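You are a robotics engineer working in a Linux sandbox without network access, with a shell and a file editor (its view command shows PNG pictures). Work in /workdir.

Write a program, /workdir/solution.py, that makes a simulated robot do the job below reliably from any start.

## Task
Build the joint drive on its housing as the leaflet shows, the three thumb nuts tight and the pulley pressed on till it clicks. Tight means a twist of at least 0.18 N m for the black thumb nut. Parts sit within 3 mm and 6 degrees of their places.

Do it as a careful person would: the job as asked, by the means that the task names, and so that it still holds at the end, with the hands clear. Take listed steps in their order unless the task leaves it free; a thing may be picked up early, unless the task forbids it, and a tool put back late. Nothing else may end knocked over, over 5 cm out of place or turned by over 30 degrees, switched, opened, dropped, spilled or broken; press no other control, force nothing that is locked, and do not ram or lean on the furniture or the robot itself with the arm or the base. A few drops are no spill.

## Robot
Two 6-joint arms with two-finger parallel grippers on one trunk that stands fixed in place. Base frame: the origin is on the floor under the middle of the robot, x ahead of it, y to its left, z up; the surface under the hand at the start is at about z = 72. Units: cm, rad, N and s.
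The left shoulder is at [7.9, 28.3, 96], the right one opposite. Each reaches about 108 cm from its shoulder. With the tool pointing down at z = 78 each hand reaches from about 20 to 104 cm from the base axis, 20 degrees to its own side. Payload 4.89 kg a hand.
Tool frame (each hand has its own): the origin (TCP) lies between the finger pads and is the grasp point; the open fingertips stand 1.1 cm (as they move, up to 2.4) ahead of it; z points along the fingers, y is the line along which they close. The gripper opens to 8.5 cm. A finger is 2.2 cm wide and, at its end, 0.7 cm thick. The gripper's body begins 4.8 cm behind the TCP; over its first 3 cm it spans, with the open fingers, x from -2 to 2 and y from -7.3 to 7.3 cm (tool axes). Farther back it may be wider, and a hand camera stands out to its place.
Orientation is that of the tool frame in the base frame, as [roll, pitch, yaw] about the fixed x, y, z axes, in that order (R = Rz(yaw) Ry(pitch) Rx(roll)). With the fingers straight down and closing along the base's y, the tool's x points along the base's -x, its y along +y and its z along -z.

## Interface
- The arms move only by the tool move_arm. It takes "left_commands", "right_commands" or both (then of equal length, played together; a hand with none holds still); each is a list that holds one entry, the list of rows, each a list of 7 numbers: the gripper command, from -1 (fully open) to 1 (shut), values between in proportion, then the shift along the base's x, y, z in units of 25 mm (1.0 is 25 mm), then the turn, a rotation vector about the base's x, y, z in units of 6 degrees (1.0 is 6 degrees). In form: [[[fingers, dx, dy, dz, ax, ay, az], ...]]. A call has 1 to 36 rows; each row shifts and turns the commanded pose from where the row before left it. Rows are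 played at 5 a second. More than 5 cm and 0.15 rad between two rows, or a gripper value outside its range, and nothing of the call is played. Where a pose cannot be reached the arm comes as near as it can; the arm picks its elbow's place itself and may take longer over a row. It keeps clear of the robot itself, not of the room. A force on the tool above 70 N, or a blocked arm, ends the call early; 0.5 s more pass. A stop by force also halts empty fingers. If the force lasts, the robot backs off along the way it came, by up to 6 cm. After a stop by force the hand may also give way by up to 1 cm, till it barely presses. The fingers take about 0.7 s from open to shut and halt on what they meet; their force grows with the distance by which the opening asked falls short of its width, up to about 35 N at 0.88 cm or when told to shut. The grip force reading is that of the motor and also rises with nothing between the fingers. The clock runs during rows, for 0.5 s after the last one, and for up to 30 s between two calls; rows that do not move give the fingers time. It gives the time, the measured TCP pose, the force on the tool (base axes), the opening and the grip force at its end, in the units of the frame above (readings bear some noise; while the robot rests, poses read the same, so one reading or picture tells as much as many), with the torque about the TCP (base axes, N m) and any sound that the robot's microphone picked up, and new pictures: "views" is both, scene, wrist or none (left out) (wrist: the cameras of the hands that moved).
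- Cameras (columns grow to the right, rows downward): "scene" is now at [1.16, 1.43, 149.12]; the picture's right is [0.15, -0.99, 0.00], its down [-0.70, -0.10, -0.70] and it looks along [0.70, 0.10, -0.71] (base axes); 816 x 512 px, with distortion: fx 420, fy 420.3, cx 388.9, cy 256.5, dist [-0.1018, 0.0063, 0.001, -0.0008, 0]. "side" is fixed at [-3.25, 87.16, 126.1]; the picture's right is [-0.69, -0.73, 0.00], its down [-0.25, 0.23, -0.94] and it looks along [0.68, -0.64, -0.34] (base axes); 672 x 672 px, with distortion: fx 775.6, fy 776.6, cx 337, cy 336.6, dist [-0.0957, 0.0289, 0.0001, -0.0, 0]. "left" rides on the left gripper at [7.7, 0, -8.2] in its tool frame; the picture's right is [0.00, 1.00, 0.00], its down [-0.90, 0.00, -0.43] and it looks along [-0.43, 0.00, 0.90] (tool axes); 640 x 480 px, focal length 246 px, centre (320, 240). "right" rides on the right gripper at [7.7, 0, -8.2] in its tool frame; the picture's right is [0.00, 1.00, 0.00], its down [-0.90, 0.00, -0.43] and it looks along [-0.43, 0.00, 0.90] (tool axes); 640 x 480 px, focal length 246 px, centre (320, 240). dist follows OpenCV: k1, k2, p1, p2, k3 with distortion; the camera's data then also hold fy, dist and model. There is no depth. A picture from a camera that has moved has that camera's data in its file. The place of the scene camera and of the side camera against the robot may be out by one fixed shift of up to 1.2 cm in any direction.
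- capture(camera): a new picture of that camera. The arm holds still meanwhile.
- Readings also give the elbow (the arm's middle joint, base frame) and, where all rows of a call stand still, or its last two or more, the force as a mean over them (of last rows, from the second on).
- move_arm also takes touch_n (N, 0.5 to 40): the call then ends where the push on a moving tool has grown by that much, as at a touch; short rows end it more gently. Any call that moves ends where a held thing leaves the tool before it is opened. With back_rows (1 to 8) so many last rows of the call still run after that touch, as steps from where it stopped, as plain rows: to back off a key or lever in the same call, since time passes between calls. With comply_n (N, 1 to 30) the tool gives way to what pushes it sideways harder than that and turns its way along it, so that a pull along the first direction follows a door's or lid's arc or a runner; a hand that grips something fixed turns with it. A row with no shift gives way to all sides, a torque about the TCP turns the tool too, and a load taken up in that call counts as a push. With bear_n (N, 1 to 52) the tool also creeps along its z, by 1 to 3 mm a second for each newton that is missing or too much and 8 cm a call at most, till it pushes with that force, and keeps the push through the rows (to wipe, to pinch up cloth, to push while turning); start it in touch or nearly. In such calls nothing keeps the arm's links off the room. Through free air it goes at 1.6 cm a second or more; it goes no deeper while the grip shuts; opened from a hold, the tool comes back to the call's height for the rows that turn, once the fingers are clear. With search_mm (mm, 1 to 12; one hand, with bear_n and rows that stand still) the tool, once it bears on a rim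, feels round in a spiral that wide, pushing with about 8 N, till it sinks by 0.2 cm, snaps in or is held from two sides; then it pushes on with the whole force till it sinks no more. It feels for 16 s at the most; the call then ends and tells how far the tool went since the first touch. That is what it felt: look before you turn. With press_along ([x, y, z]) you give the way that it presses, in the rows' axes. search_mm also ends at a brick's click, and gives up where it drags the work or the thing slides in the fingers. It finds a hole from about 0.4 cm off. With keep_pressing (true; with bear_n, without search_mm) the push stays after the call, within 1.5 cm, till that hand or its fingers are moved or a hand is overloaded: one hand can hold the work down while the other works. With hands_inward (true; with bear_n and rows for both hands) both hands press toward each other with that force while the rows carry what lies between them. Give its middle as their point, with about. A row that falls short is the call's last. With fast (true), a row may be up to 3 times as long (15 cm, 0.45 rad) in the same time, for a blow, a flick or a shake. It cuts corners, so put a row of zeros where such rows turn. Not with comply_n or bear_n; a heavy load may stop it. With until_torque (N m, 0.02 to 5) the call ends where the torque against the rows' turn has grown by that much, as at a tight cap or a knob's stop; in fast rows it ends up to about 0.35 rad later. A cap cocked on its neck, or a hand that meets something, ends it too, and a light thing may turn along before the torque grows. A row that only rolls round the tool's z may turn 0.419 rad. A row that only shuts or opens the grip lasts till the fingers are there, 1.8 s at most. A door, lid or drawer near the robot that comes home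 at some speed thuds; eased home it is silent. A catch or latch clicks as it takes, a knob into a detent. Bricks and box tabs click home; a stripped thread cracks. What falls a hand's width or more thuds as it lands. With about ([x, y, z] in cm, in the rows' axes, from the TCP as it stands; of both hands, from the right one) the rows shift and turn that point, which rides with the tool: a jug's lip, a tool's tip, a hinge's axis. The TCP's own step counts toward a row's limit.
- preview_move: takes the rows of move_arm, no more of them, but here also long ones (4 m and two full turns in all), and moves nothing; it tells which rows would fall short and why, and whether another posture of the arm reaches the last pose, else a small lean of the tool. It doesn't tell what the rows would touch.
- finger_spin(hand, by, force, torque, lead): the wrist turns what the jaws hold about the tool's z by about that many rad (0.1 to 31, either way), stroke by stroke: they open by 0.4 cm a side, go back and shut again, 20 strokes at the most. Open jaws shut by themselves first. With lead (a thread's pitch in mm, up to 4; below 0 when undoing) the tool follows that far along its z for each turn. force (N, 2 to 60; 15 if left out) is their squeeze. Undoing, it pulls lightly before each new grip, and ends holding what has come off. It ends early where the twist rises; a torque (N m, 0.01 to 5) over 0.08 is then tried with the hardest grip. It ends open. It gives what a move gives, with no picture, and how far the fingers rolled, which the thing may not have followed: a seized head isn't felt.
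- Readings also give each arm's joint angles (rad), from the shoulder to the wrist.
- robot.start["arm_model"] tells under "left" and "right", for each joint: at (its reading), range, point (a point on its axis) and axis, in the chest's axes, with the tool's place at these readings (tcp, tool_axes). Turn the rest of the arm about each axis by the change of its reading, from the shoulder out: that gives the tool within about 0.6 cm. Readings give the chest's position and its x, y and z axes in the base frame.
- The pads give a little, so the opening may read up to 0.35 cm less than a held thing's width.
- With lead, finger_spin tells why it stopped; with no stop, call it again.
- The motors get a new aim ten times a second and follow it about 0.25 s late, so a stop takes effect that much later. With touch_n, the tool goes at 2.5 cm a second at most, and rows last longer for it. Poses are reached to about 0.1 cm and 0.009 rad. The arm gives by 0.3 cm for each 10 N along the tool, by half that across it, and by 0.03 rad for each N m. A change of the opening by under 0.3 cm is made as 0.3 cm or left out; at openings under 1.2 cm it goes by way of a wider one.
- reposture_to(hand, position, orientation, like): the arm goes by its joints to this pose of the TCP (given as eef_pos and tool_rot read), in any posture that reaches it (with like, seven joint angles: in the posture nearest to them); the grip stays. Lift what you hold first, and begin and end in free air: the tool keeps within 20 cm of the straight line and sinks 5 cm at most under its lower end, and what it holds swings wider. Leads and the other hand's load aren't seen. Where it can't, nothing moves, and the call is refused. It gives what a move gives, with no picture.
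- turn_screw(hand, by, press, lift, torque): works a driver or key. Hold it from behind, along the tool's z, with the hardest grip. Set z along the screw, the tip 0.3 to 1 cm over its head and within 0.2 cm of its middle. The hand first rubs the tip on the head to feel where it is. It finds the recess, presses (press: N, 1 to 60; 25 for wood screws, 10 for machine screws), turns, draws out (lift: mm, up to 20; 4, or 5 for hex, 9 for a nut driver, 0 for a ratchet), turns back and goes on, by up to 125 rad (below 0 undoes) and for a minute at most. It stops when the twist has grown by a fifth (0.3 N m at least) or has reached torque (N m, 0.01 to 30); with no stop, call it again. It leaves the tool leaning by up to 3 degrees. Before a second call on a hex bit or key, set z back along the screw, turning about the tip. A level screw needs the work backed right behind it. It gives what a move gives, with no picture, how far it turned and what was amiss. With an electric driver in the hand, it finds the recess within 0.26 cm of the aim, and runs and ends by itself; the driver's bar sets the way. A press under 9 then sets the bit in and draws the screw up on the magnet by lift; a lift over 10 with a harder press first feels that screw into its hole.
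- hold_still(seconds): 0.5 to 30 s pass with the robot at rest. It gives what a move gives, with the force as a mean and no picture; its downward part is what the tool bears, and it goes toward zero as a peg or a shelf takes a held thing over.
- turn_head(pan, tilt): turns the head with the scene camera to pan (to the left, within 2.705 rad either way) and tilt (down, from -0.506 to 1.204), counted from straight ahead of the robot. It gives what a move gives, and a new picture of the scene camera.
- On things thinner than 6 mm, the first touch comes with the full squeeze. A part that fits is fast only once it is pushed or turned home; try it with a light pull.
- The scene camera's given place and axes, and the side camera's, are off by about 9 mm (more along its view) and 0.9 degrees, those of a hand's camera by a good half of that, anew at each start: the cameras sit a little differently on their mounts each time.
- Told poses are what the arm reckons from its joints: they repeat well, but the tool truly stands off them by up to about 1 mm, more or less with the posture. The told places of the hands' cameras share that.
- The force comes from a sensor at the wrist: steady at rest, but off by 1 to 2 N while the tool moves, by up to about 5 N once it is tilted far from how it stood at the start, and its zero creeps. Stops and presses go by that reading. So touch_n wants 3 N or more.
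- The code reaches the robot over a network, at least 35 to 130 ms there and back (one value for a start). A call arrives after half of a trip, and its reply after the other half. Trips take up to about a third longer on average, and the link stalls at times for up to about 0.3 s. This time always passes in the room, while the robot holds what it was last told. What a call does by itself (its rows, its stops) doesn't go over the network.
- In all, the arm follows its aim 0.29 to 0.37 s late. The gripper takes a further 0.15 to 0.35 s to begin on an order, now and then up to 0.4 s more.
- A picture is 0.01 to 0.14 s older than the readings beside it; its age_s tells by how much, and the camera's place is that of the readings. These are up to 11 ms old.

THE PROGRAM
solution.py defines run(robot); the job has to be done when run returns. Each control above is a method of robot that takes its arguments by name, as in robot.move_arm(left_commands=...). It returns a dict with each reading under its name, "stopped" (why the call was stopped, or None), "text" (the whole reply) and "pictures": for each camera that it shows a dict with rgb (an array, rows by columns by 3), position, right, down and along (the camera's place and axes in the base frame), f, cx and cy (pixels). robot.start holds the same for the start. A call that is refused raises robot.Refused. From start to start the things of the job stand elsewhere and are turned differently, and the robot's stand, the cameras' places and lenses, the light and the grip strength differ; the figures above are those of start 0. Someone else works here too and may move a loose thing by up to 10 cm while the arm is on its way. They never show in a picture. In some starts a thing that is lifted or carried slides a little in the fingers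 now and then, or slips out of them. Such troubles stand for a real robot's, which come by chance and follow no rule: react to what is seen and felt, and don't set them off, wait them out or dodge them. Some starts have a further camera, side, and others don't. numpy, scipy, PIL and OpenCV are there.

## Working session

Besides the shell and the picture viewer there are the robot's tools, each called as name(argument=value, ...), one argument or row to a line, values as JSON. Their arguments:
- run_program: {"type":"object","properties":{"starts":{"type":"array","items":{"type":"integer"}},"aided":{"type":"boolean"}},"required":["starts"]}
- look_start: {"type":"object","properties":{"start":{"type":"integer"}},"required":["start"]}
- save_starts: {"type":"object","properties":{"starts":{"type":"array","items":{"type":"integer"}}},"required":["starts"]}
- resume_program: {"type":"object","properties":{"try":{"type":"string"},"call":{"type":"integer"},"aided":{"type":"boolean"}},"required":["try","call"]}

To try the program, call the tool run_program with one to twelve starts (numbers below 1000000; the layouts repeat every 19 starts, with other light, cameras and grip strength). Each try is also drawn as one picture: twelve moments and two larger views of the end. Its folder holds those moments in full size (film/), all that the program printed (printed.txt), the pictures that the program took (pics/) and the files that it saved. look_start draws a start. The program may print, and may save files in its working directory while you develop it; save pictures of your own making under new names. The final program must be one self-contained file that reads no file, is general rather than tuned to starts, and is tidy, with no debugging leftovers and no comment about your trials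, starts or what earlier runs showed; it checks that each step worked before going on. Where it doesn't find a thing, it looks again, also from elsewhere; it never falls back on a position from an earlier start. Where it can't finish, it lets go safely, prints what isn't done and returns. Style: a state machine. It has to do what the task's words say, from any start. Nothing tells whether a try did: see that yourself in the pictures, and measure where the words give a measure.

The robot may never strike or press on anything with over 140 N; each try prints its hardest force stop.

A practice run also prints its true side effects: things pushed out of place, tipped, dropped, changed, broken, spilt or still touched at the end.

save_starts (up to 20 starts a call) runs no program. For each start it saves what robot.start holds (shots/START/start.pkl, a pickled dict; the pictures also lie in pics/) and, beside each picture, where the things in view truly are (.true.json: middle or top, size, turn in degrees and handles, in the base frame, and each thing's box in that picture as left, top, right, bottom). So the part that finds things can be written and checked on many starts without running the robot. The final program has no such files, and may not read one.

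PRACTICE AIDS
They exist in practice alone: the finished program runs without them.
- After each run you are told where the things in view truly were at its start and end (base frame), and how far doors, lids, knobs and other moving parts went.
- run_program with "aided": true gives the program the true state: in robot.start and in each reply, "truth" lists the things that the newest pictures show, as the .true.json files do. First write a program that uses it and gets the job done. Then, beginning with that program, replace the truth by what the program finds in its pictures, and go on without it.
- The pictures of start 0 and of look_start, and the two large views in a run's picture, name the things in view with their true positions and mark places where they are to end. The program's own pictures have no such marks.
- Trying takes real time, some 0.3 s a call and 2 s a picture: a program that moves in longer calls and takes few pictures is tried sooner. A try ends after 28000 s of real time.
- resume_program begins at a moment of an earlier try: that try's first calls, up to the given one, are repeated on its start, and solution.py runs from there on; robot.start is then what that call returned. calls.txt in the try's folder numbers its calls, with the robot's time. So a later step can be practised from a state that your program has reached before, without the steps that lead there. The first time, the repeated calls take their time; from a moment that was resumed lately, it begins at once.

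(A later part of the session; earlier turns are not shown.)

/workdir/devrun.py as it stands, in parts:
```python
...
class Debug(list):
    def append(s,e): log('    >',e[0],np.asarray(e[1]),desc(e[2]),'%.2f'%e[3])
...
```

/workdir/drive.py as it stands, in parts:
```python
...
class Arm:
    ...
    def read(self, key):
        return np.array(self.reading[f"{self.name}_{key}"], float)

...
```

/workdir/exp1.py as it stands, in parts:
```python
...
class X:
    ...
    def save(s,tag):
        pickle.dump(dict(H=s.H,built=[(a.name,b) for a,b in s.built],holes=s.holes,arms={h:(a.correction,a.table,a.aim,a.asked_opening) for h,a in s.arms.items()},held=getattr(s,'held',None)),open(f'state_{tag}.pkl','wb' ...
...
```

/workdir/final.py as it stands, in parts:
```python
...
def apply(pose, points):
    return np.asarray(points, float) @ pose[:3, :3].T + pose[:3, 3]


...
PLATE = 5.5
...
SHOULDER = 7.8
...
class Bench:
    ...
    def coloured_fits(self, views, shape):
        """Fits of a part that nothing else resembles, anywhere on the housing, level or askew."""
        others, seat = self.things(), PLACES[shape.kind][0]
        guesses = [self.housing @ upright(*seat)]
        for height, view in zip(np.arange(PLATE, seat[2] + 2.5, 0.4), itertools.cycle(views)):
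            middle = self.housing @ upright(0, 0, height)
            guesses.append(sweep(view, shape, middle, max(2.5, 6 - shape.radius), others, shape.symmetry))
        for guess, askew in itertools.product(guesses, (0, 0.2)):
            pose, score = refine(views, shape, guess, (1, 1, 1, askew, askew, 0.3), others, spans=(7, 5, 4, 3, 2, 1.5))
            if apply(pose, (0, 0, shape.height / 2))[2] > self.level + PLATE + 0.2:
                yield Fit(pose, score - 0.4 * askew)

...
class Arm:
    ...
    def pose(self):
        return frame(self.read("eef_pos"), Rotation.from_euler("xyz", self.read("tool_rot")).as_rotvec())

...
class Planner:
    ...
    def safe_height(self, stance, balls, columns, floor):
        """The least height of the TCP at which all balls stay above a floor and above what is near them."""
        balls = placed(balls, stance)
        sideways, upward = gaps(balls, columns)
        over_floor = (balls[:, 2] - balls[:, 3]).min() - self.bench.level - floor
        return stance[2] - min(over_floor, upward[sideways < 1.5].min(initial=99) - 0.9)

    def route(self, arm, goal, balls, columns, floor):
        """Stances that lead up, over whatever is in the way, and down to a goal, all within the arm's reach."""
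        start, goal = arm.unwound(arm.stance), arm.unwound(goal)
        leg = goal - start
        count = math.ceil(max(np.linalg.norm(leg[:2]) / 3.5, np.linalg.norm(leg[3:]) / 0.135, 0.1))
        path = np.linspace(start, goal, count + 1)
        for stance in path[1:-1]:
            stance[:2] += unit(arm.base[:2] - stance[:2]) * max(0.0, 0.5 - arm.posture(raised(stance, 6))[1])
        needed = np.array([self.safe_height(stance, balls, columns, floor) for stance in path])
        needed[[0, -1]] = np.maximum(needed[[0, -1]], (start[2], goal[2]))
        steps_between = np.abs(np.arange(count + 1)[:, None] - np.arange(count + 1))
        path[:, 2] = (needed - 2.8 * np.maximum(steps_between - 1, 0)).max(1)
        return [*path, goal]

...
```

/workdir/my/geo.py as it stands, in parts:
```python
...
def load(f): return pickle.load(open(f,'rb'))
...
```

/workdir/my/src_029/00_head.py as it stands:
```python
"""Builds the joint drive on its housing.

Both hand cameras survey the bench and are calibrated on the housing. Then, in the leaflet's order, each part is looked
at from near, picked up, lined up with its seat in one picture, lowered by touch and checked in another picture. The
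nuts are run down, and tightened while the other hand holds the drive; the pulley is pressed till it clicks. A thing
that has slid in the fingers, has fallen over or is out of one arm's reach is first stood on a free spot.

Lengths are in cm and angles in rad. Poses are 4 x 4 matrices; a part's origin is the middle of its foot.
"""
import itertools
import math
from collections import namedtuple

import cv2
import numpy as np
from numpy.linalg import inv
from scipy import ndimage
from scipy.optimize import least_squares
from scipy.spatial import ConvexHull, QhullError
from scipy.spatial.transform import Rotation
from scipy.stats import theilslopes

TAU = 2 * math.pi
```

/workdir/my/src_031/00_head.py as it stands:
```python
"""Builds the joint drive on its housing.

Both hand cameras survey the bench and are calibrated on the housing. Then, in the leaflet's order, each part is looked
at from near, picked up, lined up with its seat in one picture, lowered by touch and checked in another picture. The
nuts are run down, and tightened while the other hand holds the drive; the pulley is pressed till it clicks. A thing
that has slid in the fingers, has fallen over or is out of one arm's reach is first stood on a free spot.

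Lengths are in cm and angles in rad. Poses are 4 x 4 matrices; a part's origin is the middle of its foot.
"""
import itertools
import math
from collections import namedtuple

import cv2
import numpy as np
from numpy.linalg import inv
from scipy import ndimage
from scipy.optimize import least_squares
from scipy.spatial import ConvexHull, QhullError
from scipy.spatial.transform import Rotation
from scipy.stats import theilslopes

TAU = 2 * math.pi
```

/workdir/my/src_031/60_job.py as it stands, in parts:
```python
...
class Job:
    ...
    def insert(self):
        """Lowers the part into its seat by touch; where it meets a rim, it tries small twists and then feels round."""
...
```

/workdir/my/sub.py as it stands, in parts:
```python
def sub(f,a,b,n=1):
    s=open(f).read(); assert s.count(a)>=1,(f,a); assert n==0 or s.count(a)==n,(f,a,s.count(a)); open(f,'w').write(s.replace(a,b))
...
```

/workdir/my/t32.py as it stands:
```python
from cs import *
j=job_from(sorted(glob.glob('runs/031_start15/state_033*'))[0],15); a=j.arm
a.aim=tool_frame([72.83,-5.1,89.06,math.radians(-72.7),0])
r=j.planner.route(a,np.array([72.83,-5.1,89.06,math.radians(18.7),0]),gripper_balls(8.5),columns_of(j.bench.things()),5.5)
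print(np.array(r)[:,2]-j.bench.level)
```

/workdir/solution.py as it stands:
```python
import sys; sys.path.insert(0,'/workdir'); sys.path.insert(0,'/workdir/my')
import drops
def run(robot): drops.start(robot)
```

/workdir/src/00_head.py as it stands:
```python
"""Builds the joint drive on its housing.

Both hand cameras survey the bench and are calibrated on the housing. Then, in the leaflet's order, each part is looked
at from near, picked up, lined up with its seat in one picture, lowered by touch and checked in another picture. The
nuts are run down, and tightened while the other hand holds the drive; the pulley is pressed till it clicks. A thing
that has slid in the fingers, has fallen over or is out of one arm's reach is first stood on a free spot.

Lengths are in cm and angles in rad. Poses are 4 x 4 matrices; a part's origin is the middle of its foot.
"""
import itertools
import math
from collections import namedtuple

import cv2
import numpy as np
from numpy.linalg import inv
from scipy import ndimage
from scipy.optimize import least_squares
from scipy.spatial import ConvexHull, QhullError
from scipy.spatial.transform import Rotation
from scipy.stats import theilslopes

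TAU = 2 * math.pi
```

```bash
cd /workdir && python3 - <<'E'
import sys; sys.path.insert(0,'my')
from dv import *
last={}
for f in sorted(glob.glob('runs/031_start17/0*.vw'))[:40]:
    m=load(f)
    for t in m['truth'] or []:
        c=np.array(t['centre'])
        if np.hypot(c[0]-72.4,c[1]+10.5)<5 and 'bearing' not in t['name']: print(os.path.basename(f),t['name'],c); break
E
grep -E "PRINT|> (pulley|nut)" runs/031_start17/log.txt | head -14; grep -B8 -A2 "don't agree" runs/031_start18/log.txt | cut -c1-200
```

```text
    > pulley [ 71.6 -18.6] 71.70 -18.63 72.06 y0.0 0.67
    > nut [66.8 -5.8] 66.71 -5.87 72.06 y35.2 0.94
    > nut [84.4 18.8] 84.46 18.78 72.06 y36.5 0.94
    > nut [91.4 14.6] 91.32 14.58 72.06 y33.7 0.94
PRINT cam mounted
    > pulley [ 71.6 -18.6] 71.69 -18.60 72.06 y0.0 0.78
    > nut [66.6 -5.8] 66.67 -5.90 72.06 y34.8 0.84
    > nut [84.4 18.8] 84.45 18.81 72.06 y33.6 0.94
    > nut [91.4 14.6] 91.31 14.61 72.06 y32.0 0.88
PRINT setback: the bearing met something before it stood
    > pulley [ 70.6 -10. ] 70.74 -10.00 72.06 y0.0 0.70
    > nut [66.8 -5.8] 66.70 -5.89 72.06 y34.6 0.90
    > nut [84.4 18.8] 84.42 18.80 72.06 y-8.3 0.92
    > nut [91.4 14.6] 91.30 14.56 72.06 y30.6 0.93
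    0019_calibrate_none.vw tool-eef [-0.01 -0.01 -0.01] aim-eef [-0.03  0.    0.04]
  #20 t34.5 r n13  [79.51, 3.94, 86.04] yaw 98.1 F [-0.6, -0.2, -0.7] T -0.01 w 8.51 
    0021_calibrate_none.vw tool-eef [ 0.    0.01 -0.  ] aim-eef [-0.07  0.   -0.03]
  #22 t40.0 r n23  [78.72, 5.75, 86.01] yaw -50.6 F [-0.2, 0.0, -0.4] T 0.01 w 8.51 
    0023_calibrate_none.vw tool-eef [-0.02 -0.02 -0.  ] aim-eef [-0.06 -0.03 -0.01]
  #24 t43.6 r n14  [77.44, 4.15, 86.02] yaw 23.8 F [-0.8, 1.7, -1.0] T -0.2 w 8.51 
    0025_calibrate_none.vw tool-eef [-0.04  0.    0.01] aim-eef [ 0.01 -0.02 -0.02]
    > calibration [0.21 0.9  0.92 0.89] 79.18 4.95 71.99 y-89.8 0.19
PRINT setback: the views of the housing don't agree
== survey (after call 25) real 43 at 19:32 
  #26 t47.7 r n16  [60.98, -37.92, 95.07] yaw -0.1 F [0.1, 0.2, -0.4] T 0.02 w 8.51 
```

```bash
cd /workdir && python3 - <<'E'
import sys; sys.path.insert(0,'my')
from sub import *
sub(P,'''        needed = np.array([self.safe_height(stance, balls, columns, floor) for stance in path])
''','''        needed = np.array([max(self.safe_height(stance, balls, columns, floor), path[:, 2].min()) for stance in path])
''')
sub(B,'''            if apply(pose, (0, 0, shape.height / 2))[2] > self.level + PLATE + 0.2:
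''','''            if pose[2, 3] > self.level + min(seat[2], SHOULDER) - 0.3:
''')
sub('src/00_head.py','''nuts are run down, and tightened while the other hand holds the drive; the pulley is pressed till it clicks. A thing
that has slid in the fingers, has fallen over or is out of one arm's reach is first stood on a free spot.
''','''nuts are run down, and tightened while the other hand holds the drive; the pulley is pressed till it clicks. A thing
that has slid in the fingers, has fallen over or is out of one arm's reach is first stood on a free spot. A part that
is missing is looked for anew, on the bench and on the drive.
''')
E
./build.sh; python3 my/t32.py; python3 my/lint.py final.py | grep -E "undefined|long|unused (glob|meth|attr)|shadow" | grep -vE " (shape|kind|hole|name)$"; OMP_NUM_THREADS=1 python3 my/t28.py cam bearing disc flange cover pulley 2>&1 | cut -c1-125 | grep -vE " e0\.[0-3] (left|right|seated)"
```

```text
[16.997 16.997 16.997 16.997 16.997 16.997 16.997 16.997 16.997 16.997 16.997 16.997 16.997 16.997]
unused globals {'run'}
030_start13 0357 cover   m 0.39 cover     [-0. 0. 8.7] t0 e1.4 seated
030_start15 0241 cover   m-0.35 none
030_start16 0247 cover   m 0.02 cover     [1.3 -0.6 11.3] t15 e1.5 left w3.8 open5.6 lean-0.26 ->cover askew0.02 merit2.8 0.4
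030_start16 0304 cover   m-0.32 MISS
030_start17 0381 pulley  m-0.20 none
030_start18 0160 bearing m-0.14 none
030_start7 0133 cam     m-0.11 none
031_start13 0221 cover   m-0.11 MISS
031_start14 0347 cover   m-0.30 MISS
031_start15 0244 cover   m 0.36 cover     [-0. -0. 8.7] t0 e1.4 seated
031_start16 0472 pulley  m-0.11 none
031_start17 0400 pulley  m-0.14 none
031_start18 0350 pulley  m-0.14 none
031_start2 0101 cam     m-0.12 none
```

```bash
cd /workdir && cp final.py solution.py && cp final.py my/final_032.py && cp drive.py my/drive_032.py && rm -rf my/src_032 && cp -r src my/src_032 && python3 -c "import ast;ast.parse(open('solution.py').read())" && grep -nE "DEBUG|open\(|pickle|truth" solution.py; wc -l solution.py
```

```text
1872 solution.py
```

run_program(
  starts=[1011,1012,1013,1014,1016,1017,1018,1026,1027,1028,1029,1034],
)

```text
start 1011: the program ran to its end; ended at 1029 s after 523 calls; force stops 0; side effects: none; picture: runs/032_start1011/film.png
truly, at the start (base frame, cm): drive housing middle [81.7, 5.5, 76.6], turned -88.0 degrees; brass cam middle [78.5, 15.5, 72.5], turned -52.0 degrees; ball bearing middle [68.5, 23.8, 72.5], turned -5.0 degrees; orange lobed disc middle [94.0, -17.9, 73.1], turned 141.0 degrees; steel pin middle [70.3, 16.1, 73.2], turned 164.0 degrees; steel pin middle [73.9, 16.6, 73.2], turned 64.0 degrees; steel pin middle [96.8, 25.0, 73.2], turned 118.0 degrees; steel pin middle [63.7, 5.9, 73.2], turned -4.0 degrees; steel pin middle [74.1, 19.4, 73.2], turned -71.0 degrees; steel pin middle [65.8, 31.0, 73.2], turned -33.0 degrees; steel pin middle [66.5, 19.3, 73.2], turned 93.0 degrees; blue output flange middle [77.9, -9.5, 74.1], turned 20.0 degrees; white cover middle [86.3, 45.8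, 72.9], turned 2.0 degrees; black thumb nut middle [84.0, 17.9, 73.0], turned -79.0 degrees; black thumb nut middle [97.1, -5.7, 73.0], turned -7.0 degrees; black thumb nut middle [91.5, 21.9, 73.0], turned -146.0 degrees
truly, at the end (base frame, cm): drive housing middle [82.0, 6.1, 76.6], turned -100.0 degrees; brass cam middle [81.2, 6.0, 78.0], turned -100.0 degrees; ball bearing middle [81.2, 6.0, 78.0], turned -42.0 degrees; orange lobed disc middle [81.2, 6.0, 78.6], turned 139.0 degrees; steel pin middle [80.6, 2.3, 77.9], turned 121.0 degrees; steel pin middle [83.6, 9.5, 77.9], turned 56.0 degrees; steel pin middle [80.2, 10.1, 77.9], turned 72.0 degrees; steel pin middle [77.6, 7.8, 77.9], turned -19.0 degrees; steel pin middle [83.9, 3.3, 77.9], turned -18.0 degrees; steel pin middle [85.2, 6.4, 77.9], turned -67.0 degrees; steel pin middle [77.7, 4.4, 77.9], turned 129.0 degrees; blue output flange middle [81.3, 6.3, 80.6], turned 19.0 degrees; white cover middle [80.8, 7.5, 80.6], turned 20.0 degrees; black thumb nut middle [77.6, 1.9, 81.4], turned -135.0 degrees; black thumb nut middle [86.9, 5.2, 81.4], turned -44.0 degrees; black thumb nut middle [79.3, 11.6, 81.4], turned 154.0 degrees
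cam mounted
bearing mounted
pin mounted
pin mounted
pin mounted
pin mounted
pin mounted
pin mounted
pin mounted
disc mounted
flange mounted
cover mounted
nut mounted
nut mounted
nut mounted
nut tightened to 0.39 N m
nut tightened to 0.35 N m
nut tightened to 0.32 N m
pulley mounted
the joint drive is built

start 1012: the program ran to its end; ended at 827 s after 410 calls; force stops 0; side effects: none; picture: runs/032_start1012/film.png
truly, at the start (base frame, cm): drive housing middle [74.9, 10.0, 76.6], turned -90.0 degrees; brass cam middle [54.3, -18.4, 72.5], turned 40.0 degrees; ball bearing middle [81.3, -2.2, 72.5], turned 94.0 degrees; orange lobed disc middle [90.3, 17.0, 73.1], turned 114.0 degrees; steel pin middle [67.8, 43.7, 73.2], turned 86.0 degrees; steel pin middle [87.8, 25.1, 73.2], turned 92.0 degrees; steel pin middle [76.2, 0.0, 73.2], turned -139.0 degrees; steel pin middle [65.3, 15.8, 73.2], turned 172.0 degrees; steel pin middle [73.6, 26.3, 73.2], turned -117.0 degrees; steel pin middle [70.0, 18.6, 73.2], turned 36.0 degrees; steel pin middle [79.0, 26.5, 73.2], turned 71.0 degrees; blue output flange middle [84.9, -19.0, 74.1], turned 47.0 degrees; white cover middle [80.5, 36.4, 72.9], turned -74.0 degrees; black thumb nut middle [64.5, -3.3, 73.0], turned -82.0 degrees; black thumb nut middle [89.2, 6.3, 73.0], turned 83.0 degrees; black thumb nut middle [73.7, -32.8, 73.0], turned -26.0 degrees
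truly, at the end (base frame, cm): drive housing middle [75.2, 10.4, 76.6], turned -97.0 degrees; brass cam middle [74.5, 10.2, 78.0], turned -91.0 degrees; ball bearing middle [74.5, 10.2, 78.0], turned 91.0 degrees; orange lobed disc middle [74.5, 10.2, 78.6], turned 82.0 degrees; steel pin middle [74.0, 6.5, 77.9], turned 64.0 degrees; steel pin middle [73.1, 14.2, 77.9], turned 36.0 degrees; steel pin middle [78.4, 10.9, 77.9], turned -127.0 degrees; steel pin middle [71.1, 8.4, 77.9], turned -65.0 degrees; steel pin middle [76.6, 13.9, 77.9], turned -133.0 degrees; steel pin middle [77.3, 7.7, 77.9], turned 64.0 degrees; steel pin middle [70.7, 11.8, 77.9], turned 52.0 degrees; blue output flange middle [74.5, 10.5, 80.6], turned 80.0 degrees; white cover middle [75.9, 10.3, 80.6], turned -97.0 degrees; black thumb nut middle [72.2, 15.7, 81.4], turned -119.0 degrees; black thumb nut middle [80.1, 9.8, 81.4], turned 54.0 degrees; black thumb nut middle [71.0, 5.9, 81.4], turned -37.0 degrees
cam mounted
bearing mounted
pin mounted
pin mounted
pin mounted
pin mounted
pin mounted
pin mounted
pin mounted
disc mounted
flange mounted
cover mounted
nut mounted
nut mounted
nut mounted
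nut tightened to 0.35 N m
nut tightened to 0.32 N m
nut tightened to 0.41 N m
pulley mounted
the joint drive is built

start 1013: the program ran to its end; ended at 939 s after 474 calls; force stops 0; side effects: none; picture: runs/032_start1013/film.png
truly, at the start (base frame, cm): drive housing middle [82.6, -15.3, 76.6], turned -45.0 degrees; brass cam middle [80.9, 10.8, 72.5], turned -95.0 degrees; ball bearing middle [65.5, 4.8, 72.5], turned 22.0 degrees; orange lobed disc middle [94.0, -34.1, 73.1], turned -117.0 degrees; steel pin middle [87.3, 11.2, 73.2], turned 61.0 degrees; steel pin middle [76.8, 5.0, 73.2], turned -121.0 degrees; steel pin middle [74.2, 33.9, 73.2], turned 138.0 degrees; steel pin middle [82.7, 5.2, 73.2], turned 147.0 degrees; steel pin middle [61.9, 21.4, 73.2], turned -146.0 degrees; steel pin middle [61.0, -4.2, 73.2], turned -16.0 degrees; steel pin middle [74.3, 8.1, 73.2], turned 72.0 degrees; blue output flange middle [67.2, -36.2, 74.1], turned 174.0 degrees; white cover middle [84.3, 26.7, 72.9], turned 127.0 degrees; black thumb nut middle [70.9, -27.0, 73.0], turned 92.0 degrees; black thumb nut middle [68.2, -18.5, 73.0], turned -4.0 degrees; black thumb nut middle [77.6, -40.9, 73.0], turned -114.0 degrees
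truly, at the end (base frame, cm): drive housing middle [77.6, -9.8, 76.6], turned -72.0 degrees; brass cam middle [76.9, -10.4, 78.0], turned -72.0 degrees; ball bearing middle [76.9, -10.4, 78.0], turned -2.0 degrees; orange lobed disc middle [76.9, -10.4, 78.6], turned -130.0 degrees; steel pin middle [74.7, -13.4, 77.9], turned 31.0 degrees; steel pin middle [72.9, -10.5, 77.9], turned -116.0 degrees; steel pin middle [74.1, -7.2, 77.9], turned 105.0 degrees; steel pin middle [77.3, -6.1, 77.9], turned 91.0 degrees; steel pin middle [80.2, -8.0, 77.9], turned -154.0 degrees; steel pin middle [80.6, -11.4, 77.9], turned -40.0 degrees; steel pin middle [78.1, -13.9, 77.9], turned 62.0 degrees; blue output flange middle [76.8, -10.1, 80.6], turned 170.0 degrees; white cover middle [75.7, -9.1, 80.6], turned 49.0 degrees; black thumb nut middle [75.7, -15.7, 81.4], turned 74.0 degrees; black thumb nut middle [72.6, -6.3, 81.4], turned -38.0 degrees; black thumb nut middle [82.2, -8.3, 81.4], turned -139.0 degrees
setback: the housing met something before it stood
setback: no free spot for the housing
cam mounted
bearing mounted
pin mounted
pin mounted
pin mounted
pin mounted
pin mounted
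pin mounted
pin mounted
disc mounted
flange mounted
cover mounted
nut mounted
nut mounted
nut mounted
nut tightened to 0.31 N m
nut tightened to 0.35 N m
nut tightened to 0.34 N m
pulley mounted
the joint drive is built

start 1014: the program ran to its end; ended at 886 s after 453 calls; force stops 0; side effects: none; picture: runs/032_start1014/film.png
truly, at the start (base frame, cm): drive housing middle [76.7, 4.3, 76.6], turned -84.0 degrees; brass cam middle [65.5, -9.7, 72.5], turned -137.0 degrees; ball bearing middle [67.7, -15.3, 72.5], turned -14.0 degrees; orange lobed disc middle [87.5, -29.5, 73.1], turned -134.0 degrees; steel pin middle [75.2, 42.7, 73.2], turned -69.0 degrees; steel pin middle [61.7, 20.7, 73.2], turned 140.0 degrees; steel pin middle [64.0, 12.3, 73.2], turned 147.0 degrees; steel pin middle [61.8, -13.3, 73.2], turned 38.0 degrees; steel pin middle [70.5, 14.2, 73.2], turned 145.0 degrees; steel pin middle [73.8, 14.4, 73.2], turned -170.0 degrees; steel pin middle [75.1, -12.3, 73.2], turned 35.0 degrees; blue output flange middle [62.3, 0.8, 74.1], turned 70.0 degrees; white cover middle [84.3, 31.8, 72.9], turned 167.0 degrees; black thumb nut middle [86.4, 4.0, 73.0], turned 4.0 degrees; black thumb nut middle [95.6, -16.2, 73.0], turned 143.0 degrees; black thumb nut middle [90.6, 18.6, 73.0], turned -179.0 degrees
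truly, at the end (base frame, cm): drive housing middle [76.8, 4.4, 76.6], turned -84.0 degrees; brass cam middle [76.1, 4.1, 78.0], turned -84.0 degrees; ball bearing middle [76.1, 4.1, 78.0], turned -4.0 degrees; orange lobed disc middle [76.1, 4.1, 78.6], turned -84.0 degrees; steel pin middle [79.4, 2.2, 77.9], turned -99.0 degrees; steel pin middle [73.2, 1.6, 77.9], turned 94.0 degrees; steel pin middle [76.4, 0.4, 77.9], turned 169.0 degrees; steel pin middle [79.8, 5.7, 77.9], turned 63.0 degrees; steel pin middle [77.4, 8.1, 77.9], turned 155.0 degrees; steel pin middle [72.1, 4.9, 77.9], turned 126.0 degrees; steel pin middle [73.9, 7.7, 77.9], turned 18.0 degrees; blue output flange middle [76.1, 4.4, 80.6], turned 96.0 degrees; white cover middle [75.5, 3.1, 80.6], turned 156.0 degrees; black thumb nut middle [72.7, 9.0, 81.4], turned -69.0 degrees; black thumb nut middle [73.7, -0.9, 81.4], turned 109.0 degrees; black thumb nut middle [81.7, 4.9, 81.4], turned 153.0 degrees
cam mounted
bearing mounted
pin mounted
pin mounted
pin mounted
pin mounted
pin mounted
pin mounted
pin mounted
setback: the disc isn't where it was
disc mounted
flange mounted
cover mounted
nut mounted
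nut mounted
nut mounted
nut tightened to 0.35 N m
nut tightened to 0.35 N m
nut tightened to 0.37 N m
pulley mounted
the joint drive is built

start 1016: the program ran to its end; ended at 1026 s after 518 calls; force stops 0; side effects: none; picture: runs/032_start1016/film.png
truly, at the start (base frame, cm): drive housing middle [76.1, 7.8, 76.6], turned -46.0 degrees; brass cam middle [68.8, -5.6, 72.5], turned -166.0 degrees; ball bearing middle [82.6, -23.6, 72.5], turned 144.0 degrees; orange lobed disc middle [93.9, -5.4, 73.1], turned -128.0 degrees; steel pin middle [72.9, 21.0, 73.2], turned 56.0 degrees; steel pin middle [59.8, 5.3, 73.2], turned 62.0 degrees; steel pin middle [62.1, 12.8, 73.2], turned 57.0 degrees; steel pin middle [59.4, 21.6, 73.2], turned 120.0 degrees; steel pin middle [64.6, 6.1, 73.2], turned 157.0 degrees; steel pin middle [88.2, 11.5, 73.2], turned -20.0 degrees; steel pin middle [98.0, 4.6, 73.2], turned 81.0 degrees; blue output flange middle [77.4, -14.9, 74.1], turned -88.0 degrees; white cover middle [87.6, 25.1, 72.9], turned 97.0 degrees; black thumb nut middle [74.1, -24.5, 73.0], turned -63.0 degrees; black thumb nut middle [80.8, -5.2, 73.0], turned -176.0 degrees; black thumb nut middle [63.0, -16.7, 73.0], turned 41.0 degrees
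truly, at the end (base frame, cm): drive housing middle [76.1, 7.8, 76.6], turned -51.0 degrees; brass cam middle [75.8, 7.1, 78.0], turned -53.0 degrees; ball bearing middle [75.7, 7.1, 78.0], turned 170.0 degrees; orange lobed disc middle [75.7, 7.1, 78.6], turned -171.0 degrees; steel pin middle [72.0, 9.0, 77.9], turned 44.0 degrees; steel pin middle [72.0, 5.6, 77.9], turned 58.0 degrees; steel pin middle [79.5, 7.4, 77.9], turned 53.0 degrees; steel pin middle [78.1, 4.2, 77.9], turned 160.0 degrees; steel pin middle [74.6, 11.2, 77.9], turned 153.0 degrees; steel pin middle [74.7, 3.4, 77.9], turned -43.0 degrees; steel pin middle [78.0, 10.5, 77.9], turned 77.0 degrees; blue output flange middle [75.6, 7.3, 80.6], turned -51.0 degrees; white cover middle [74.2, 7.8, 80.6], turned 69.0 degrees; black thumb nut middle [80.0, 11.0, 81.4], turned -77.0 degrees; black thumb nut middle [70.2, 9.4, 81.4], turned 147.0 degrees; black thumb nut middle [76.5, 1.7, 81.4], turned 7.0 degrees
cam mounted
bearing mounted
pin mounted
pin mounted
pin mounted
pin mounted
pin mounted
pin mounted
pin mounted
disc mounted
flange mounted
cover mounted
nut mounted
nut mounted
nut mounted
nut tightened to 0.34 N m
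nut tightened to 0.33 N m
nut tightened to 0.35 N m
pulley mounted
the joint drive is built

start 1017: the program ran to its end; ended at 1037 s after 514 calls; force stops 0; side effects: none; picture: runs/032_start1017/film.png
truly, at the start (base frame, cm): drive housing middle [64.9, -6.1, 76.6], turned 31.0 degrees; brass cam middle [90.6, -22.2, 72.5], turned -102.0 degrees; ball bearing middle [97.1, -46.2, 72.5], turned -49.0 degrees; orange lobed disc middle [98.5, -31.7, 73.1], turned 170.0 degrees; steel pin middle [75.7, 1.0, 73.2], turned 110.0 degrees; steel pin middle [86.2, -5.8, 73.2], turned -63.0 degrees; steel pin middle [95.3, -7.1, 73.2], turned -75.0 degrees; steel pin middle [85.9, 4.4, 73.2], turned 58.0 degrees; steel pin middle [68.8, -16.8, 73.2], turned -27.0 degrees; steel pin middle [77.0, -7.8, 73.2], turned -160.0 degrees; steel pin middle [73.1, 22.5, 73.2], turned -133.0 degrees; blue output flange middle [68.7, -36.4, 74.1], turned -20.0 degrees; white cover middle [88.0, 19.6, 72.9], turned -163.0 degrees; black thumb nut middle [81.7, -23.3, 73.0], turned -112.0 degrees; black thumb nut middle [82.3, -18.4, 73.0], turned 164.0 degrees; black thumb nut middle [91.1, -15.1, 73.0], turned 125.0 degrees
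truly, at the end (base frame, cm): drive housing middle [65.1, -6.0, 76.6], turned 26.0 degrees; brass cam middle [65.7, -6.5, 78.0], turned 28.0 degrees; ball bearing middle [65.7, -6.5, 78.0], turned -20.0 degrees; orange lobed disc middle [65.8, -6.5, 78.6], turned -153.0 degrees; steel pin middle [66.3, -2.7, 77.9], turned 95.0 degrees; steel pin middle [69.1, -8.4, 77.9], turned -30.0 degrees; steel pin middle [62.9, -3.5, 77.9], turned 16.0 degrees; steel pin middle [63.0, -9.8, 77.9], turned -41.0 degrees; steel pin middle [66.4, -10.5, 77.9], turned 5.0 degrees; steel pin middle [61.5, -6.7, 77.9], turned -161.0 degrees; steel pin middle [69.1, -4.9, 77.9], turned -142.0 degrees; blue output flange middle [65.5, -6.6, 80.6], turned 27.0 degrees; white cover middle [64.7, -7.8, 80.6], turned 147.0 degrees; black thumb nut middle [62.3, -11.4, 81.4], turned -145.0 degrees; black thumb nut middle [62.9, -1.5, 81.4], turned 105.0 degrees; black thumb nut middle [71.1, -7.0, 81.4], turned 103.0 degrees
setback: not found: bearing
setback: something near the cam has moved
cam mounted
bearing mounted
pin mounted
pin mounted
pin mounted
pin mounted
pin mounted
pin mounted
pin mounted
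disc mounted
flange mounted
cover mounted
nut mounted
nut mounted
nut mounted
nut tightened to 0.32 N m
nut tightened to 0.41 N m
nut tightened to 0.31 N m
pulley mounted
the joint drive is built

start 1018: the program ran to its end; ended at 778 s after 401 calls; force stops 0; side effects: none; picture: runs/032_start1018/film.png
truly, at the start (base frame, cm): drive housing middle [71.5, 16.8, 76.6], turned 0.0 degrees; brass cam middle [85.8, 20.8, 72.5], turned -74.0 degrees; ball bearing middle [83.6, 0.9, 72.5], turned -115.0 degrees; orange lobed disc middle [62.4, 1.0, 73.1], turned 38.0 degrees; steel pin middle [70.3, 29.7, 73.2], turned 136.0 degrees; steel pin middle [58.6, 24.7, 73.2], turned 20.0 degrees; steel pin middle [68.7, 43.2, 73.2], turned 1.0 degrees; steel pin middle [82.6, 42.0, 73.2], turned 97.0 degrees; steel pin middle [53.5, 28.7, 73.2], turned -118.0 degrees; steel pin middle [60.3, 12.6, 73.2], turned -86.0 degrees; steel pin middle [80.7, 8.0, 73.2], turned 96.0 degrees; blue output flange middle [60.4, -27.8, 74.1], turned 169.0 degrees; white cover middle [80.0, 31.6, 72.9], turned -65.0 degrees; black thumb nut middle [82.0, 12.6, 73.0], turned -120.0 degrees; black thumb nut middle [83.0, -5.3, 73.0], turned -171.0 degrees; black thumb nut middle [76.4, -4.5, 73.0], turned -16.0 degrees
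truly, at the end (base frame, cm): drive housing middle [71.5, 16.8, 76.6], turned -1.0 degrees; brass cam middle [71.7, 16.1, 78.0], turned -3.0 degrees; ball bearing middle [71.7, 16.0, 78.0], turned -99.0 degrees; orange lobed disc middle [71.8, 16.1, 78.6], turned 59.0 degrees; steel pin middle [70.5, 12.2, 77.9], turned 122.0 degrees; steel pin middle [73.8, 12.9, 77.9], turned 5.0 degrees; steel pin middle [67.9, 17.9, 77.9], turned -16.0 degrees; steel pin middle [74.0, 19.1, 77.9], turned 106.0 degrees; steel pin middle [67.8, 14.5, 77.9], turned -82.0 degrees; steel pin middle [75.4, 16.0, 77.9], turned -124.0 degrees; steel pin middle [70.6, 20.0, 77.9], turned 174.0 degrees; blue output flange middle [71.5, 16.1, 80.6], turned 179.0 degrees; white cover middle [72.7, 15.3, 80.6], turned -121.0 degrees; black thumb nut middle [71.6, 21.8, 81.4], turned 164.0 degrees; black thumb nut middle [76.3, 13.1, 81.4], turned 154.0 degrees; black thumb nut middle [66.4, 13.3, 81.4], turned -22.0 degrees
cam mounted
bearing mounted
pin mounted
pin mounted
pin mounted
pin mounted
pin mounted
pin mounted
pin mounted
disc mounted
flange mounted
cover mounted
nut mounted
nut mounted
nut mounted
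nut tightened to 0.37 N m
nut tightened to 0.31 N m
nut tightened to 0.38 N m
pulley mounted
the joint drive is built

start 1026: the program ran to its end; ended at 1049 s after 538 calls; force stops 0; side effects: none; picture: runs/032_start1026/film.png
truly, at the start (base frame, cm): drive housing middle [80.3, 8.4, 76.6], turned 123.0 degrees; brass cam middle [93.2, 16.6, 72.5], turned 74.0 degrees; ball bearing middle [70.6, -30.3, 72.5], turned -66.0 degrees; orange lobed disc middle [80.4, -9.9, 73.1], turned 87.0 degrees; steel pin middle [97.7, 10.6, 73.2], turned 93.0 degrees; steel pin middle [68.6, 18.7, 73.2], turned 86.0 degrees; steel pin middle [63.3, 7.7, 73.2], turned -54.0 degrees; steel pin middle [69.6, 36.2, 73.2], turned 62.0 degrees; steel pin middle [67.8, 40.1, 73.2], turned -109.0 degrees; steel pin middle [89.6, 20.0, 73.2], turned 152.0 degrees; steel pin middle [93.5, 13.3, 73.2], turned 73.0 degrees; blue output flange middle [94.7, -20.3, 74.1], turned 49.0 degrees; white cover middle [92.3, 33.0, 72.9], turned -118.0 degrees; black thumb nut middle [92.0, 6.8, 73.0], turned -7.0 degrees; black thumb nut middle [76.6, -17.1, 73.0], turned 0.0 degrees; black thumb nut middle [71.8, -4.7, 73.0], turned -33.0 degrees
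truly, at the end (base frame, cm): drive housing middle [80.2, 8.6, 76.6], turned 119.0 degrees; brass cam middle [80.7, 9.2, 78.0], turned 119.0 degrees; ball bearing middle [80.8, 9.2, 78.0], turned -49.0 degrees; orange lobed disc middle [80.8, 9.2, 78.6], turned 120.0 degrees; steel pin middle [77.9, 6.2, 77.9], turned 139.0 degrees; steel pin middle [84.1, 6.6, 77.9], turned 78.0 degrees; steel pin middle [81.1, 4.9, 77.9], turned -67.0 degrees; steel pin middle [82.4, 12.6, 77.9], turned 28.0 degrees; steel pin middle [84.7, 10.0, 77.9], turned -117.0 degrees; steel pin middle [76.9, 9.6, 77.9], turned 141.0 degrees; steel pin middle [78.9, 12.4, 77.9], turned 84.0 degrees; blue output flange middle [80.9, 8.9, 80.6], turned 59.0 degrees; white cover middle [82.1, 8.2, 80.6], turned -121.0 degrees; black thumb nut middle [75.9, 6.1, 81.4], turned -78.0 degrees; black thumb nut middle [80.9, 14.6, 81.4], turned -28.0 degrees; black thumb nut middle [85.8, 6.0, 81.4], turned -70.0 degrees
cam mounted
bearing mounted
pin mounted
pin mounted
pin mounted
pin mounted
pin mounted
pin mounted
pin mounted
disc mounted
flange mounted
cover mounted
nut mounted
nut mounted
setback: the nut isn't where it was
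nut mounted
nut tightened to 0.32 N m
nut tightened to 0.34 N m
nut tightened to 0.38 N m
pulley mounted
the joint drive is built

start 1027: the program ran to its end; ended at 823 s after 412 calls; force stops 0; side effects: none; picture: runs/032_start1027/film.png
truly, at the start (base frame, cm): drive housing middle [76.9, -1.6, 76.6], turned 38.0 degrees; brass cam middle [83.3, -34.8, 72.5], turned -82.0 degrees; ball bearing middle [86.8, -26.1, 72.5], turned -133.0 degrees; orange lobed disc middle [68.1, -24.7, 73.1], turned -106.0 degrees; steel pin middle [57.3, -14.4, 73.2], turned 21.0 degrees; steel pin middle [90.4, 5.1, 73.2], turned 107.0 degrees; steel pin middle [88.7, -7.8, 73.2], turned 138.0 degrees; steel pin middle [73.5, -12.4, 73.2], turned -82.0 degrees; steel pin middle [64.6, -7.1, 73.2], turned 102.0 degrees; steel pin middle [72.2, 20.2, 73.2], turned 92.0 degrees; steel pin middle [71.9, -17.9, 73.2], turned -143.0 degrees; blue output flange middle [63.6, -37.2, 74.1], turned 178.0 degrees; white cover middle [84.5, 21.8, 72.9], turned 29.0 degrees; black thumb nut middle [55.2, -30.7, 73.0], turned -104.0 degrees; black thumb nut middle [59.3, -44.1, 73.0], turned 80.0 degrees; black thumb nut middle [88.9, -20.1, 73.0], turned -12.0 degrees
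truly, at the end (base frame, cm): drive housing middle [76.8, -1.7, 76.6], turned 34.0 degrees; brass cam middle [77.5, -2.1, 78.0], turned 34.0 degrees; ball bearing middle [77.5, -2.1, 78.0], turned -125.0 degrees; orange lobed disc middle [77.5, -2.1, 78.6], turned -86.0 degrees; steel pin middle [80.6, -0.1, 77.9], turned -12.0 degrees; steel pin middle [75.3, -5.8, 77.9], turned 20.0 degrees; steel pin middle [77.6, 1.7, 77.9], turned 133.0 degrees; steel pin middle [73.3, -2.9, 77.9], turned -91.0 degrees; steel pin middle [81.1, -3.5, 77.9], turned 148.0 degrees; steel pin middle [74.3, 0.4, 77.9], turned 23.0 degrees; steel pin middle [78.8, -6.0, 77.9], turned -150.0 degrees; blue output flange middle [77.3, -2.3, 80.6], turned -146.0 degrees; white cover middle [76.5, -1.1, 80.6], turned 34.0 degrees; black thumb nut middle [83.0, -1.9, 81.4], turned -134.0 degrees; black thumb nut middle [74.1, 2.4, 81.4], turned 93.0 degrees; black thumb nut middle [74.8, -7.5, 81.4], turned -40.0 degrees
cam mounted
bearing mounted
pin mounted
pin mounted
pin mounted
pin mounted
pin mounted
pin mounted
pin mounted
disc mounted
flange mounted
cover mounted
nut mounted
nut mounted
nut mounted
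nut tightened to 0.31 N m
nut tightened to 0.30 N m
nut tightened to 0.32 N m
pulley mounted
the joint drive is built

start 1028: the program ran to its end; ended at 930 s after 463 calls; force stops 0; side effects: none; picture: runs/032_start1028/film.png
truly, at the start (base frame, cm): drive housing middle [74.6, -10.5, 76.6], turned 94.0 degrees; brass cam middle [68.1, -38.0, 72.5], turned -112.0 degrees; ball bearing middle [64.8, 4.4, 72.5], turned -78.0 degrees; orange lobed disc middle [89.6, 3.6, 73.1], turned -44.0 degrees; steel pin middle [76.5, 7.6, 73.2], turned -86.0 degrees; steel pin middle [76.8, 33.1, 73.2], turned 7.0 degrees; steel pin middle [58.3, -3.0, 73.2], turned 135.0 degrees; steel pin middle [82.1, 8.1, 73.2], turned -136.0 degrees; steel pin middle [71.6, 30.3, 73.2], turned -126.0 degrees; steel pin middle [74.8, 11.1, 73.2], turned 127.0 degrees; steel pin middle [79.9, 3.9, 73.2], turned -27.0 degrees; blue output flange middle [90.1, -30.4, 74.1], turned 60.0 degrees; white cover middle [84.6, 24.9, 72.9], turned 85.0 degrees; black thumb nut middle [69.9, -21.6, 73.0], turned 142.0 degrees; black thumb nut middle [84.6, -21.4, 73.0], turned 118.0 degrees; black thumb nut middle [59.4, -20.4, 73.0], turned -24.0 degrees
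truly, at the end (base frame, cm): drive housing middle [74.6, -10.7, 76.6], turned 90.0 degrees; brass cam middle [75.4, -10.4, 78.0], turned 89.0 degrees; ball bearing middle [75.3, -10.4, 78.0], turned -94.0 degrees; orange lobed disc middle [75.3, -10.4, 78.6], turned -30.0 degrees; steel pin middle [73.6, -14.3, 77.9], turned -70.0 degrees; steel pin middle [77.1, -14.3, 77.9], turned -44.0 degrees; steel pin middle [79.3, -11.6, 77.9], turned 120.0 degrees; steel pin middle [75.4, -6.7, 77.9], turned -167.0 degrees; steel pin middle [71.5, -11.6, 77.9], turned -139.0 degrees; steel pin middle [78.5, -8.2, 77.9], turned 33.0 degrees; steel pin middle [72.3, -8.2, 77.9], turned -45.0 degrees; blue output flange middle [75.4, -10.7, 80.6], turned 90.0 degrees; white cover middle [74.0, -10.7, 80.6], turned 90.0 degrees; black thumb nut middle [78.2, -5.8, 81.4], turned 98.0 degrees; black thumb nut middle [78.2, -15.6, 81.4], turned 84.0 degrees; black thumb nut middle [69.7, -10.7, 81.4], turned -35.0 degrees
cam mounted
bearing mounted
pin mounted
pin mounted
pin mounted
pin mounted
pin mounted
pin mounted
pin mounted
disc mounted
flange mounted
cover mounted
nut mounted
nut mounted
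nut mounted
nut tightened to 0.37 N m
nut tightened to 0.36 N m
nut tightened to 0.31 N m
pulley mounted
the joint drive is built

start 1029: the program ran to its end; ended at 1044 s after 522 calls; force stops 0; side effects: none; picture: runs/032_start1029/film.png
truly, at the start (base frame, cm): drive housing middle [70.1, -7.2, 76.6], turned 85.0 degrees; brass cam middle [99.5, -24.9, 72.5], turned 46.0 degrees; ball bearing middle [90.5, -21.1, 72.5], turned -32.0 degrees; orange lobed disc middle [80.4, -27.5, 73.1], turned 158.0 degrees; steel pin middle [64.5, 22.0, 73.2], turned -23.0 degrees; steel pin middle [93.2, 29.5, 73.2], turned -156.0 degrees; steel pin middle [81.5, 25.3, 73.2], turned -160.0 degrees; steel pin middle [81.3, 5.3, 73.2], turned -64.0 degrees; steel pin middle [88.4, -6.7, 73.2], turned -133.0 degrees; steel pin middle [71.1, 5.3, 73.2], turned -144.0 degrees; steel pin middle [64.4, 15.9, 73.2], turned 75.0 degrees; blue output flange middle [105.3, -37.5, 74.1], turned -59.0 degrees; white cover middle [92.7, 15.8, 72.9], turned -22.0 degrees; black thumb nut middle [96.6, -19.2, 73.0], turned 69.0 degrees; black thumb nut middle [92.2, -2.1, 73.0], turned 34.0 degrees; black thumb nut middle [70.3, -19.0, 73.0], turned 123.0 degrees
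truly, at the end (base frame, cm): drive housing middle [70.3, -7.3, 76.6], turned 84.0 degrees; brass cam middle [71.0, -7.1, 78.0], turned 87.0 degrees; ball bearing middle [71.0, -7.1, 78.0], turned -13.0 degrees; orange lobed disc middle [71.0, -7.1, 78.6], turned -155.0 degrees; steel pin middle [74.4, -5.2, 77.9], turned 4.0 degrees; steel pin middle [67.0, -7.9, 77.9], turned -174.0 degrees; steel pin middle [72.4, -11.1, 77.9], turned 142.0 degrees; steel pin middle [68.2, -4.6, 77.9], turned -48.0 degrees; steel pin middle [74.8, -8.6, 77.9], turned -128.0 degrees; steel pin middle [68.9, -10.8, 77.9], turned -154.0 degrees; steel pin middle [71.4, -3.4, 77.9], turned 65.0 degrees; blue output flange middle [71.0, -7.4, 80.6], turned -35.0 degrees; white cover middle [71.8, -6.2, 80.6], turned -36.0 degrees; black thumb nut middle [73.4, -12.5, 81.4], turned 43.0 degrees; black thumb nut middle [74.3, -2.7, 81.4], turned 10.0 degrees; black thumb nut middle [65.3, -6.8, 81.4], turned 58.0 degrees
cam mounted
bearing mounted
pin mounted
pin mounted
pin mounted
pin mounted
pin mounted
pin mounted
pin mounted
disc mounted
setback: the flange isn't where it was
flange mounted
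cover mounted
nut mounted
nut mounted
nut mounted
nut tightened to 0.30 N m
nut tightened to 0.38 N m
nut tightened to 0.34 N m
pulley mounted
the joint drive is built

start 1034: the program ran to its end; ended at 904 s after 454 calls; force stops 0; side effects: none; picture: runs/032_start1034/film.png
truly, at the start (base frame, cm): drive housing middle [94.1, 7.2, 76.6], turned -94.0 degrees; brass cam middle [76.4, -37.1, 72.5], turned 65.0 degrees; ball bearing middle [80.8, 7.2, 72.5], turned 51.0 degrees; orange lobed disc middle [89.6, -12.5, 73.1], turned -88.0 degrees; steel pin middle [81.8, 30.4, 73.2], turned -76.0 degrees; steel pin middle [94.0, 31.7, 73.2], turned 46.0 degrees; steel pin middle [78.3, 14.0, 73.2], turned 42.0 degrees; steel pin middle [84.8, 19.0, 73.2], turned -19.0 degrees; steel pin middle [94.9, 21.0, 73.2], turned -78.0 degrees; steel pin middle [74.5, 17.5, 73.2], turned 149.0 degrees; steel pin middle [89.7, 17.4, 73.2], turned 37.0 degrees; blue output flange middle [96.2, -24.0, 74.1], turned -42.0 degrees; white cover middle [69.1, 8.0, 72.9], turned 111.0 degrees; black thumb nut middle [75.2, -2.5, 73.0], turned 80.0 degrees; black thumb nut middle [84.3, 14.1, 73.0], turned 148.0 degrees; black thumb nut middle [88.1, -3.5, 73.0], turned 96.0 degrees
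truly, at the end (base frame, cm): drive housing middle [73.1, -15.3, 76.6], turned -113.0 degrees; brass cam middle [72.3, -15.2, 78.0], turned -113.0 degrees; ball bearing middle [72.3, -15.2, 78.0], turned 33.0 degrees; orange lobed disc middle [72.3, -15.2, 78.6], turned -112.0 degrees; steel pin middle [68.6, -16.0, 77.9], turned 11.0 degrees; steel pin middle [72.2, -11.0, 77.9], turned -31.0 degrees; steel pin middle [69.2, -12.6, 77.9], turned 29.0 degrees; steel pin middle [74.4, -18.4, 77.9], turned 77.0 degrees; steel pin middle [76.4, -15.7, 77.9], turned -125.0 degrees; steel pin middle [75.4, -12.3, 77.9], turned 134.0 degrees; steel pin middle [70.9, -18.6, 77.9], turned 13.0 degrees; blue output flange middle [72.5, -14.9, 80.6], turned -52.0 degrees; white cover middle [71.4, -15.8, 80.6], turned 127.0 degrees; black thumb nut middle [77.7, -17.2, 81.4], turned 37.0 degrees; black thumb nut middle [67.9, -18.4, 81.4], turned 94.0 degrees; black thumb nut middle [71.7, -9.3, 81.4], turned 44.0 degrees
cam mounted
bearing mounted
pin mounted
pin mounted
pin mounted
pin mounted
pin mounted
pin mounted
pin mounted
disc mounted
flange mounted
cover mounted
nut mounted
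nut mounted
nut mounted
nut tightened to 0.31 N m
nut tightened to 0.41 N m
nut tightened to 0.34 N m
pulley mounted
the joint drive is built
```

```bash
cd /workdir; ls runs/032_start1013 runs/032_start1013/film; sed -n 30,75p runs/032_start1013/calls.txt | cut -c1-220
```

```text
runs/032_start1013:
calls.txt
film
film.png
pics
printed.txt
solution.py

runs/032_start1013/film:
00_0s.png
01_47s.png
02_77s.png
03_118s.png
04_168s.png
05_214s.png
06_302s.png
07_377s.png
08_523s.png
09_722s.png
10_804s.png
11_939s.png
30 56.7 s capture
31 62.0 s move_arm
32 62.1 s capture
33 65.6 s move_arm
34 65.7 s capture
35 71.0 s move_arm
36 71.1 s capture
37 74.7 s move_arm
38 77.3 s move_arm
39 78.8 s move_arm
40 78.8 s capture
41 80.8 s move_arm
42 82.8 s move_arm
43 84.6 s move_arm
44 86.4 s move_arm
45 88.5 s move_arm
46 90.2 s move_arm
47 91.3 s move_arm
48 93.1 s move_arm
49 97.8 s move_arm
50 97.9 s capture
51 100.5 s move_arm
52 100.6 s capture
53 103.1 s move_arm
54 103.2 s capture
55 105.8 s move_arm
56 105.9 s capture
57 109.6 s move_arm
58 112.2 s move_arm
59 112.3 s capture
60 115.0 s move_arm
61 115.0 s capture
62 117.5 s move_arm
63 117.6 s capture
64 120.3 s move_arm
65 120.3 s capture
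66 126.2 s move_arm
67 126.3 s capture
68 130.0 s move_arm
69 132.7 s move_arm
70 134.1 s move_arm
71 134.2 s capture
72 136.1 s move_arm
73 138.2 s move_arm
74 140.5 s move_arm
75 141.6 s move_arm
```

View /workdir/runs/032_start1013/film.png

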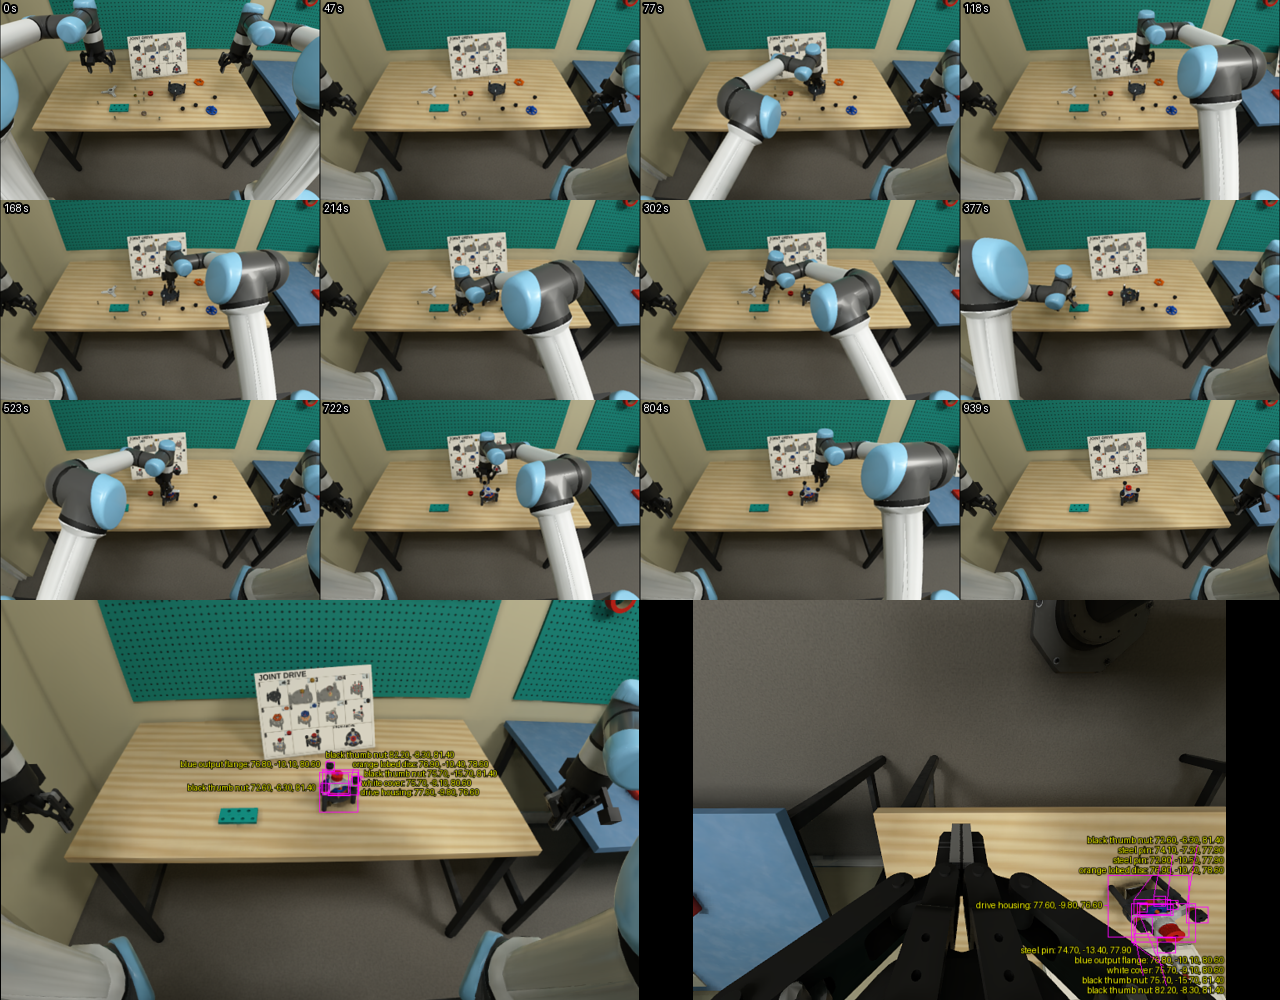

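```bash
cd /workdir && ls runs/032_start1013/pics | tail -4; ls runs/032_start1013/pics | wc -l; cat > my/ends.py <<'E'
import sys,glob,numpy as np,cv2
from PIL import Image
ims=[]
for d in sorted(glob.glob(f'runs/{sys.argv[1]}_start*')):
    f=sorted(glob.glob(d+'/pics/*.png')+glob.glob(d+'/pics/*.jpg'))[-1]; im=np.array(Image.open(f).convert('RGB')).astype(float)
    red=(im[...,0]>1.9*im[...,1])&(im[...,0]>1.9*im[...,2])&(im[...,0]>60); red=cv2.blur(red.astype(np.float32),(25,25)); y,x=np.unravel_index(red.argmax(),red.shape)
    M=np.array([[1.35,0,160-1.35*x],[0,1.35,160-1.35*y]]); c=cv2.warpAffine(im,M,(320,320),flags=cv2.INTER_CUBIC); c=(255*(np.clip(c,0,255)/255)**.75).astype(np.uint8)
    cv2.putText(c,d.split('start')[1],(3,16),0,.55,(0,0,255),2); ims.append(c)
while len(ims)%4: ims.append(ims[0]*0)
Image.fromarray(np.vstack([np.hstack(ims[i:i+4]) for i in range(0,len(ims),4)])).save(f'my/ends_{sys.argv[1]}.png')
E
python3 my/ends.py 032
```

```text
523_left.json
523_left.png
525_left.json
525_left.png
200
```

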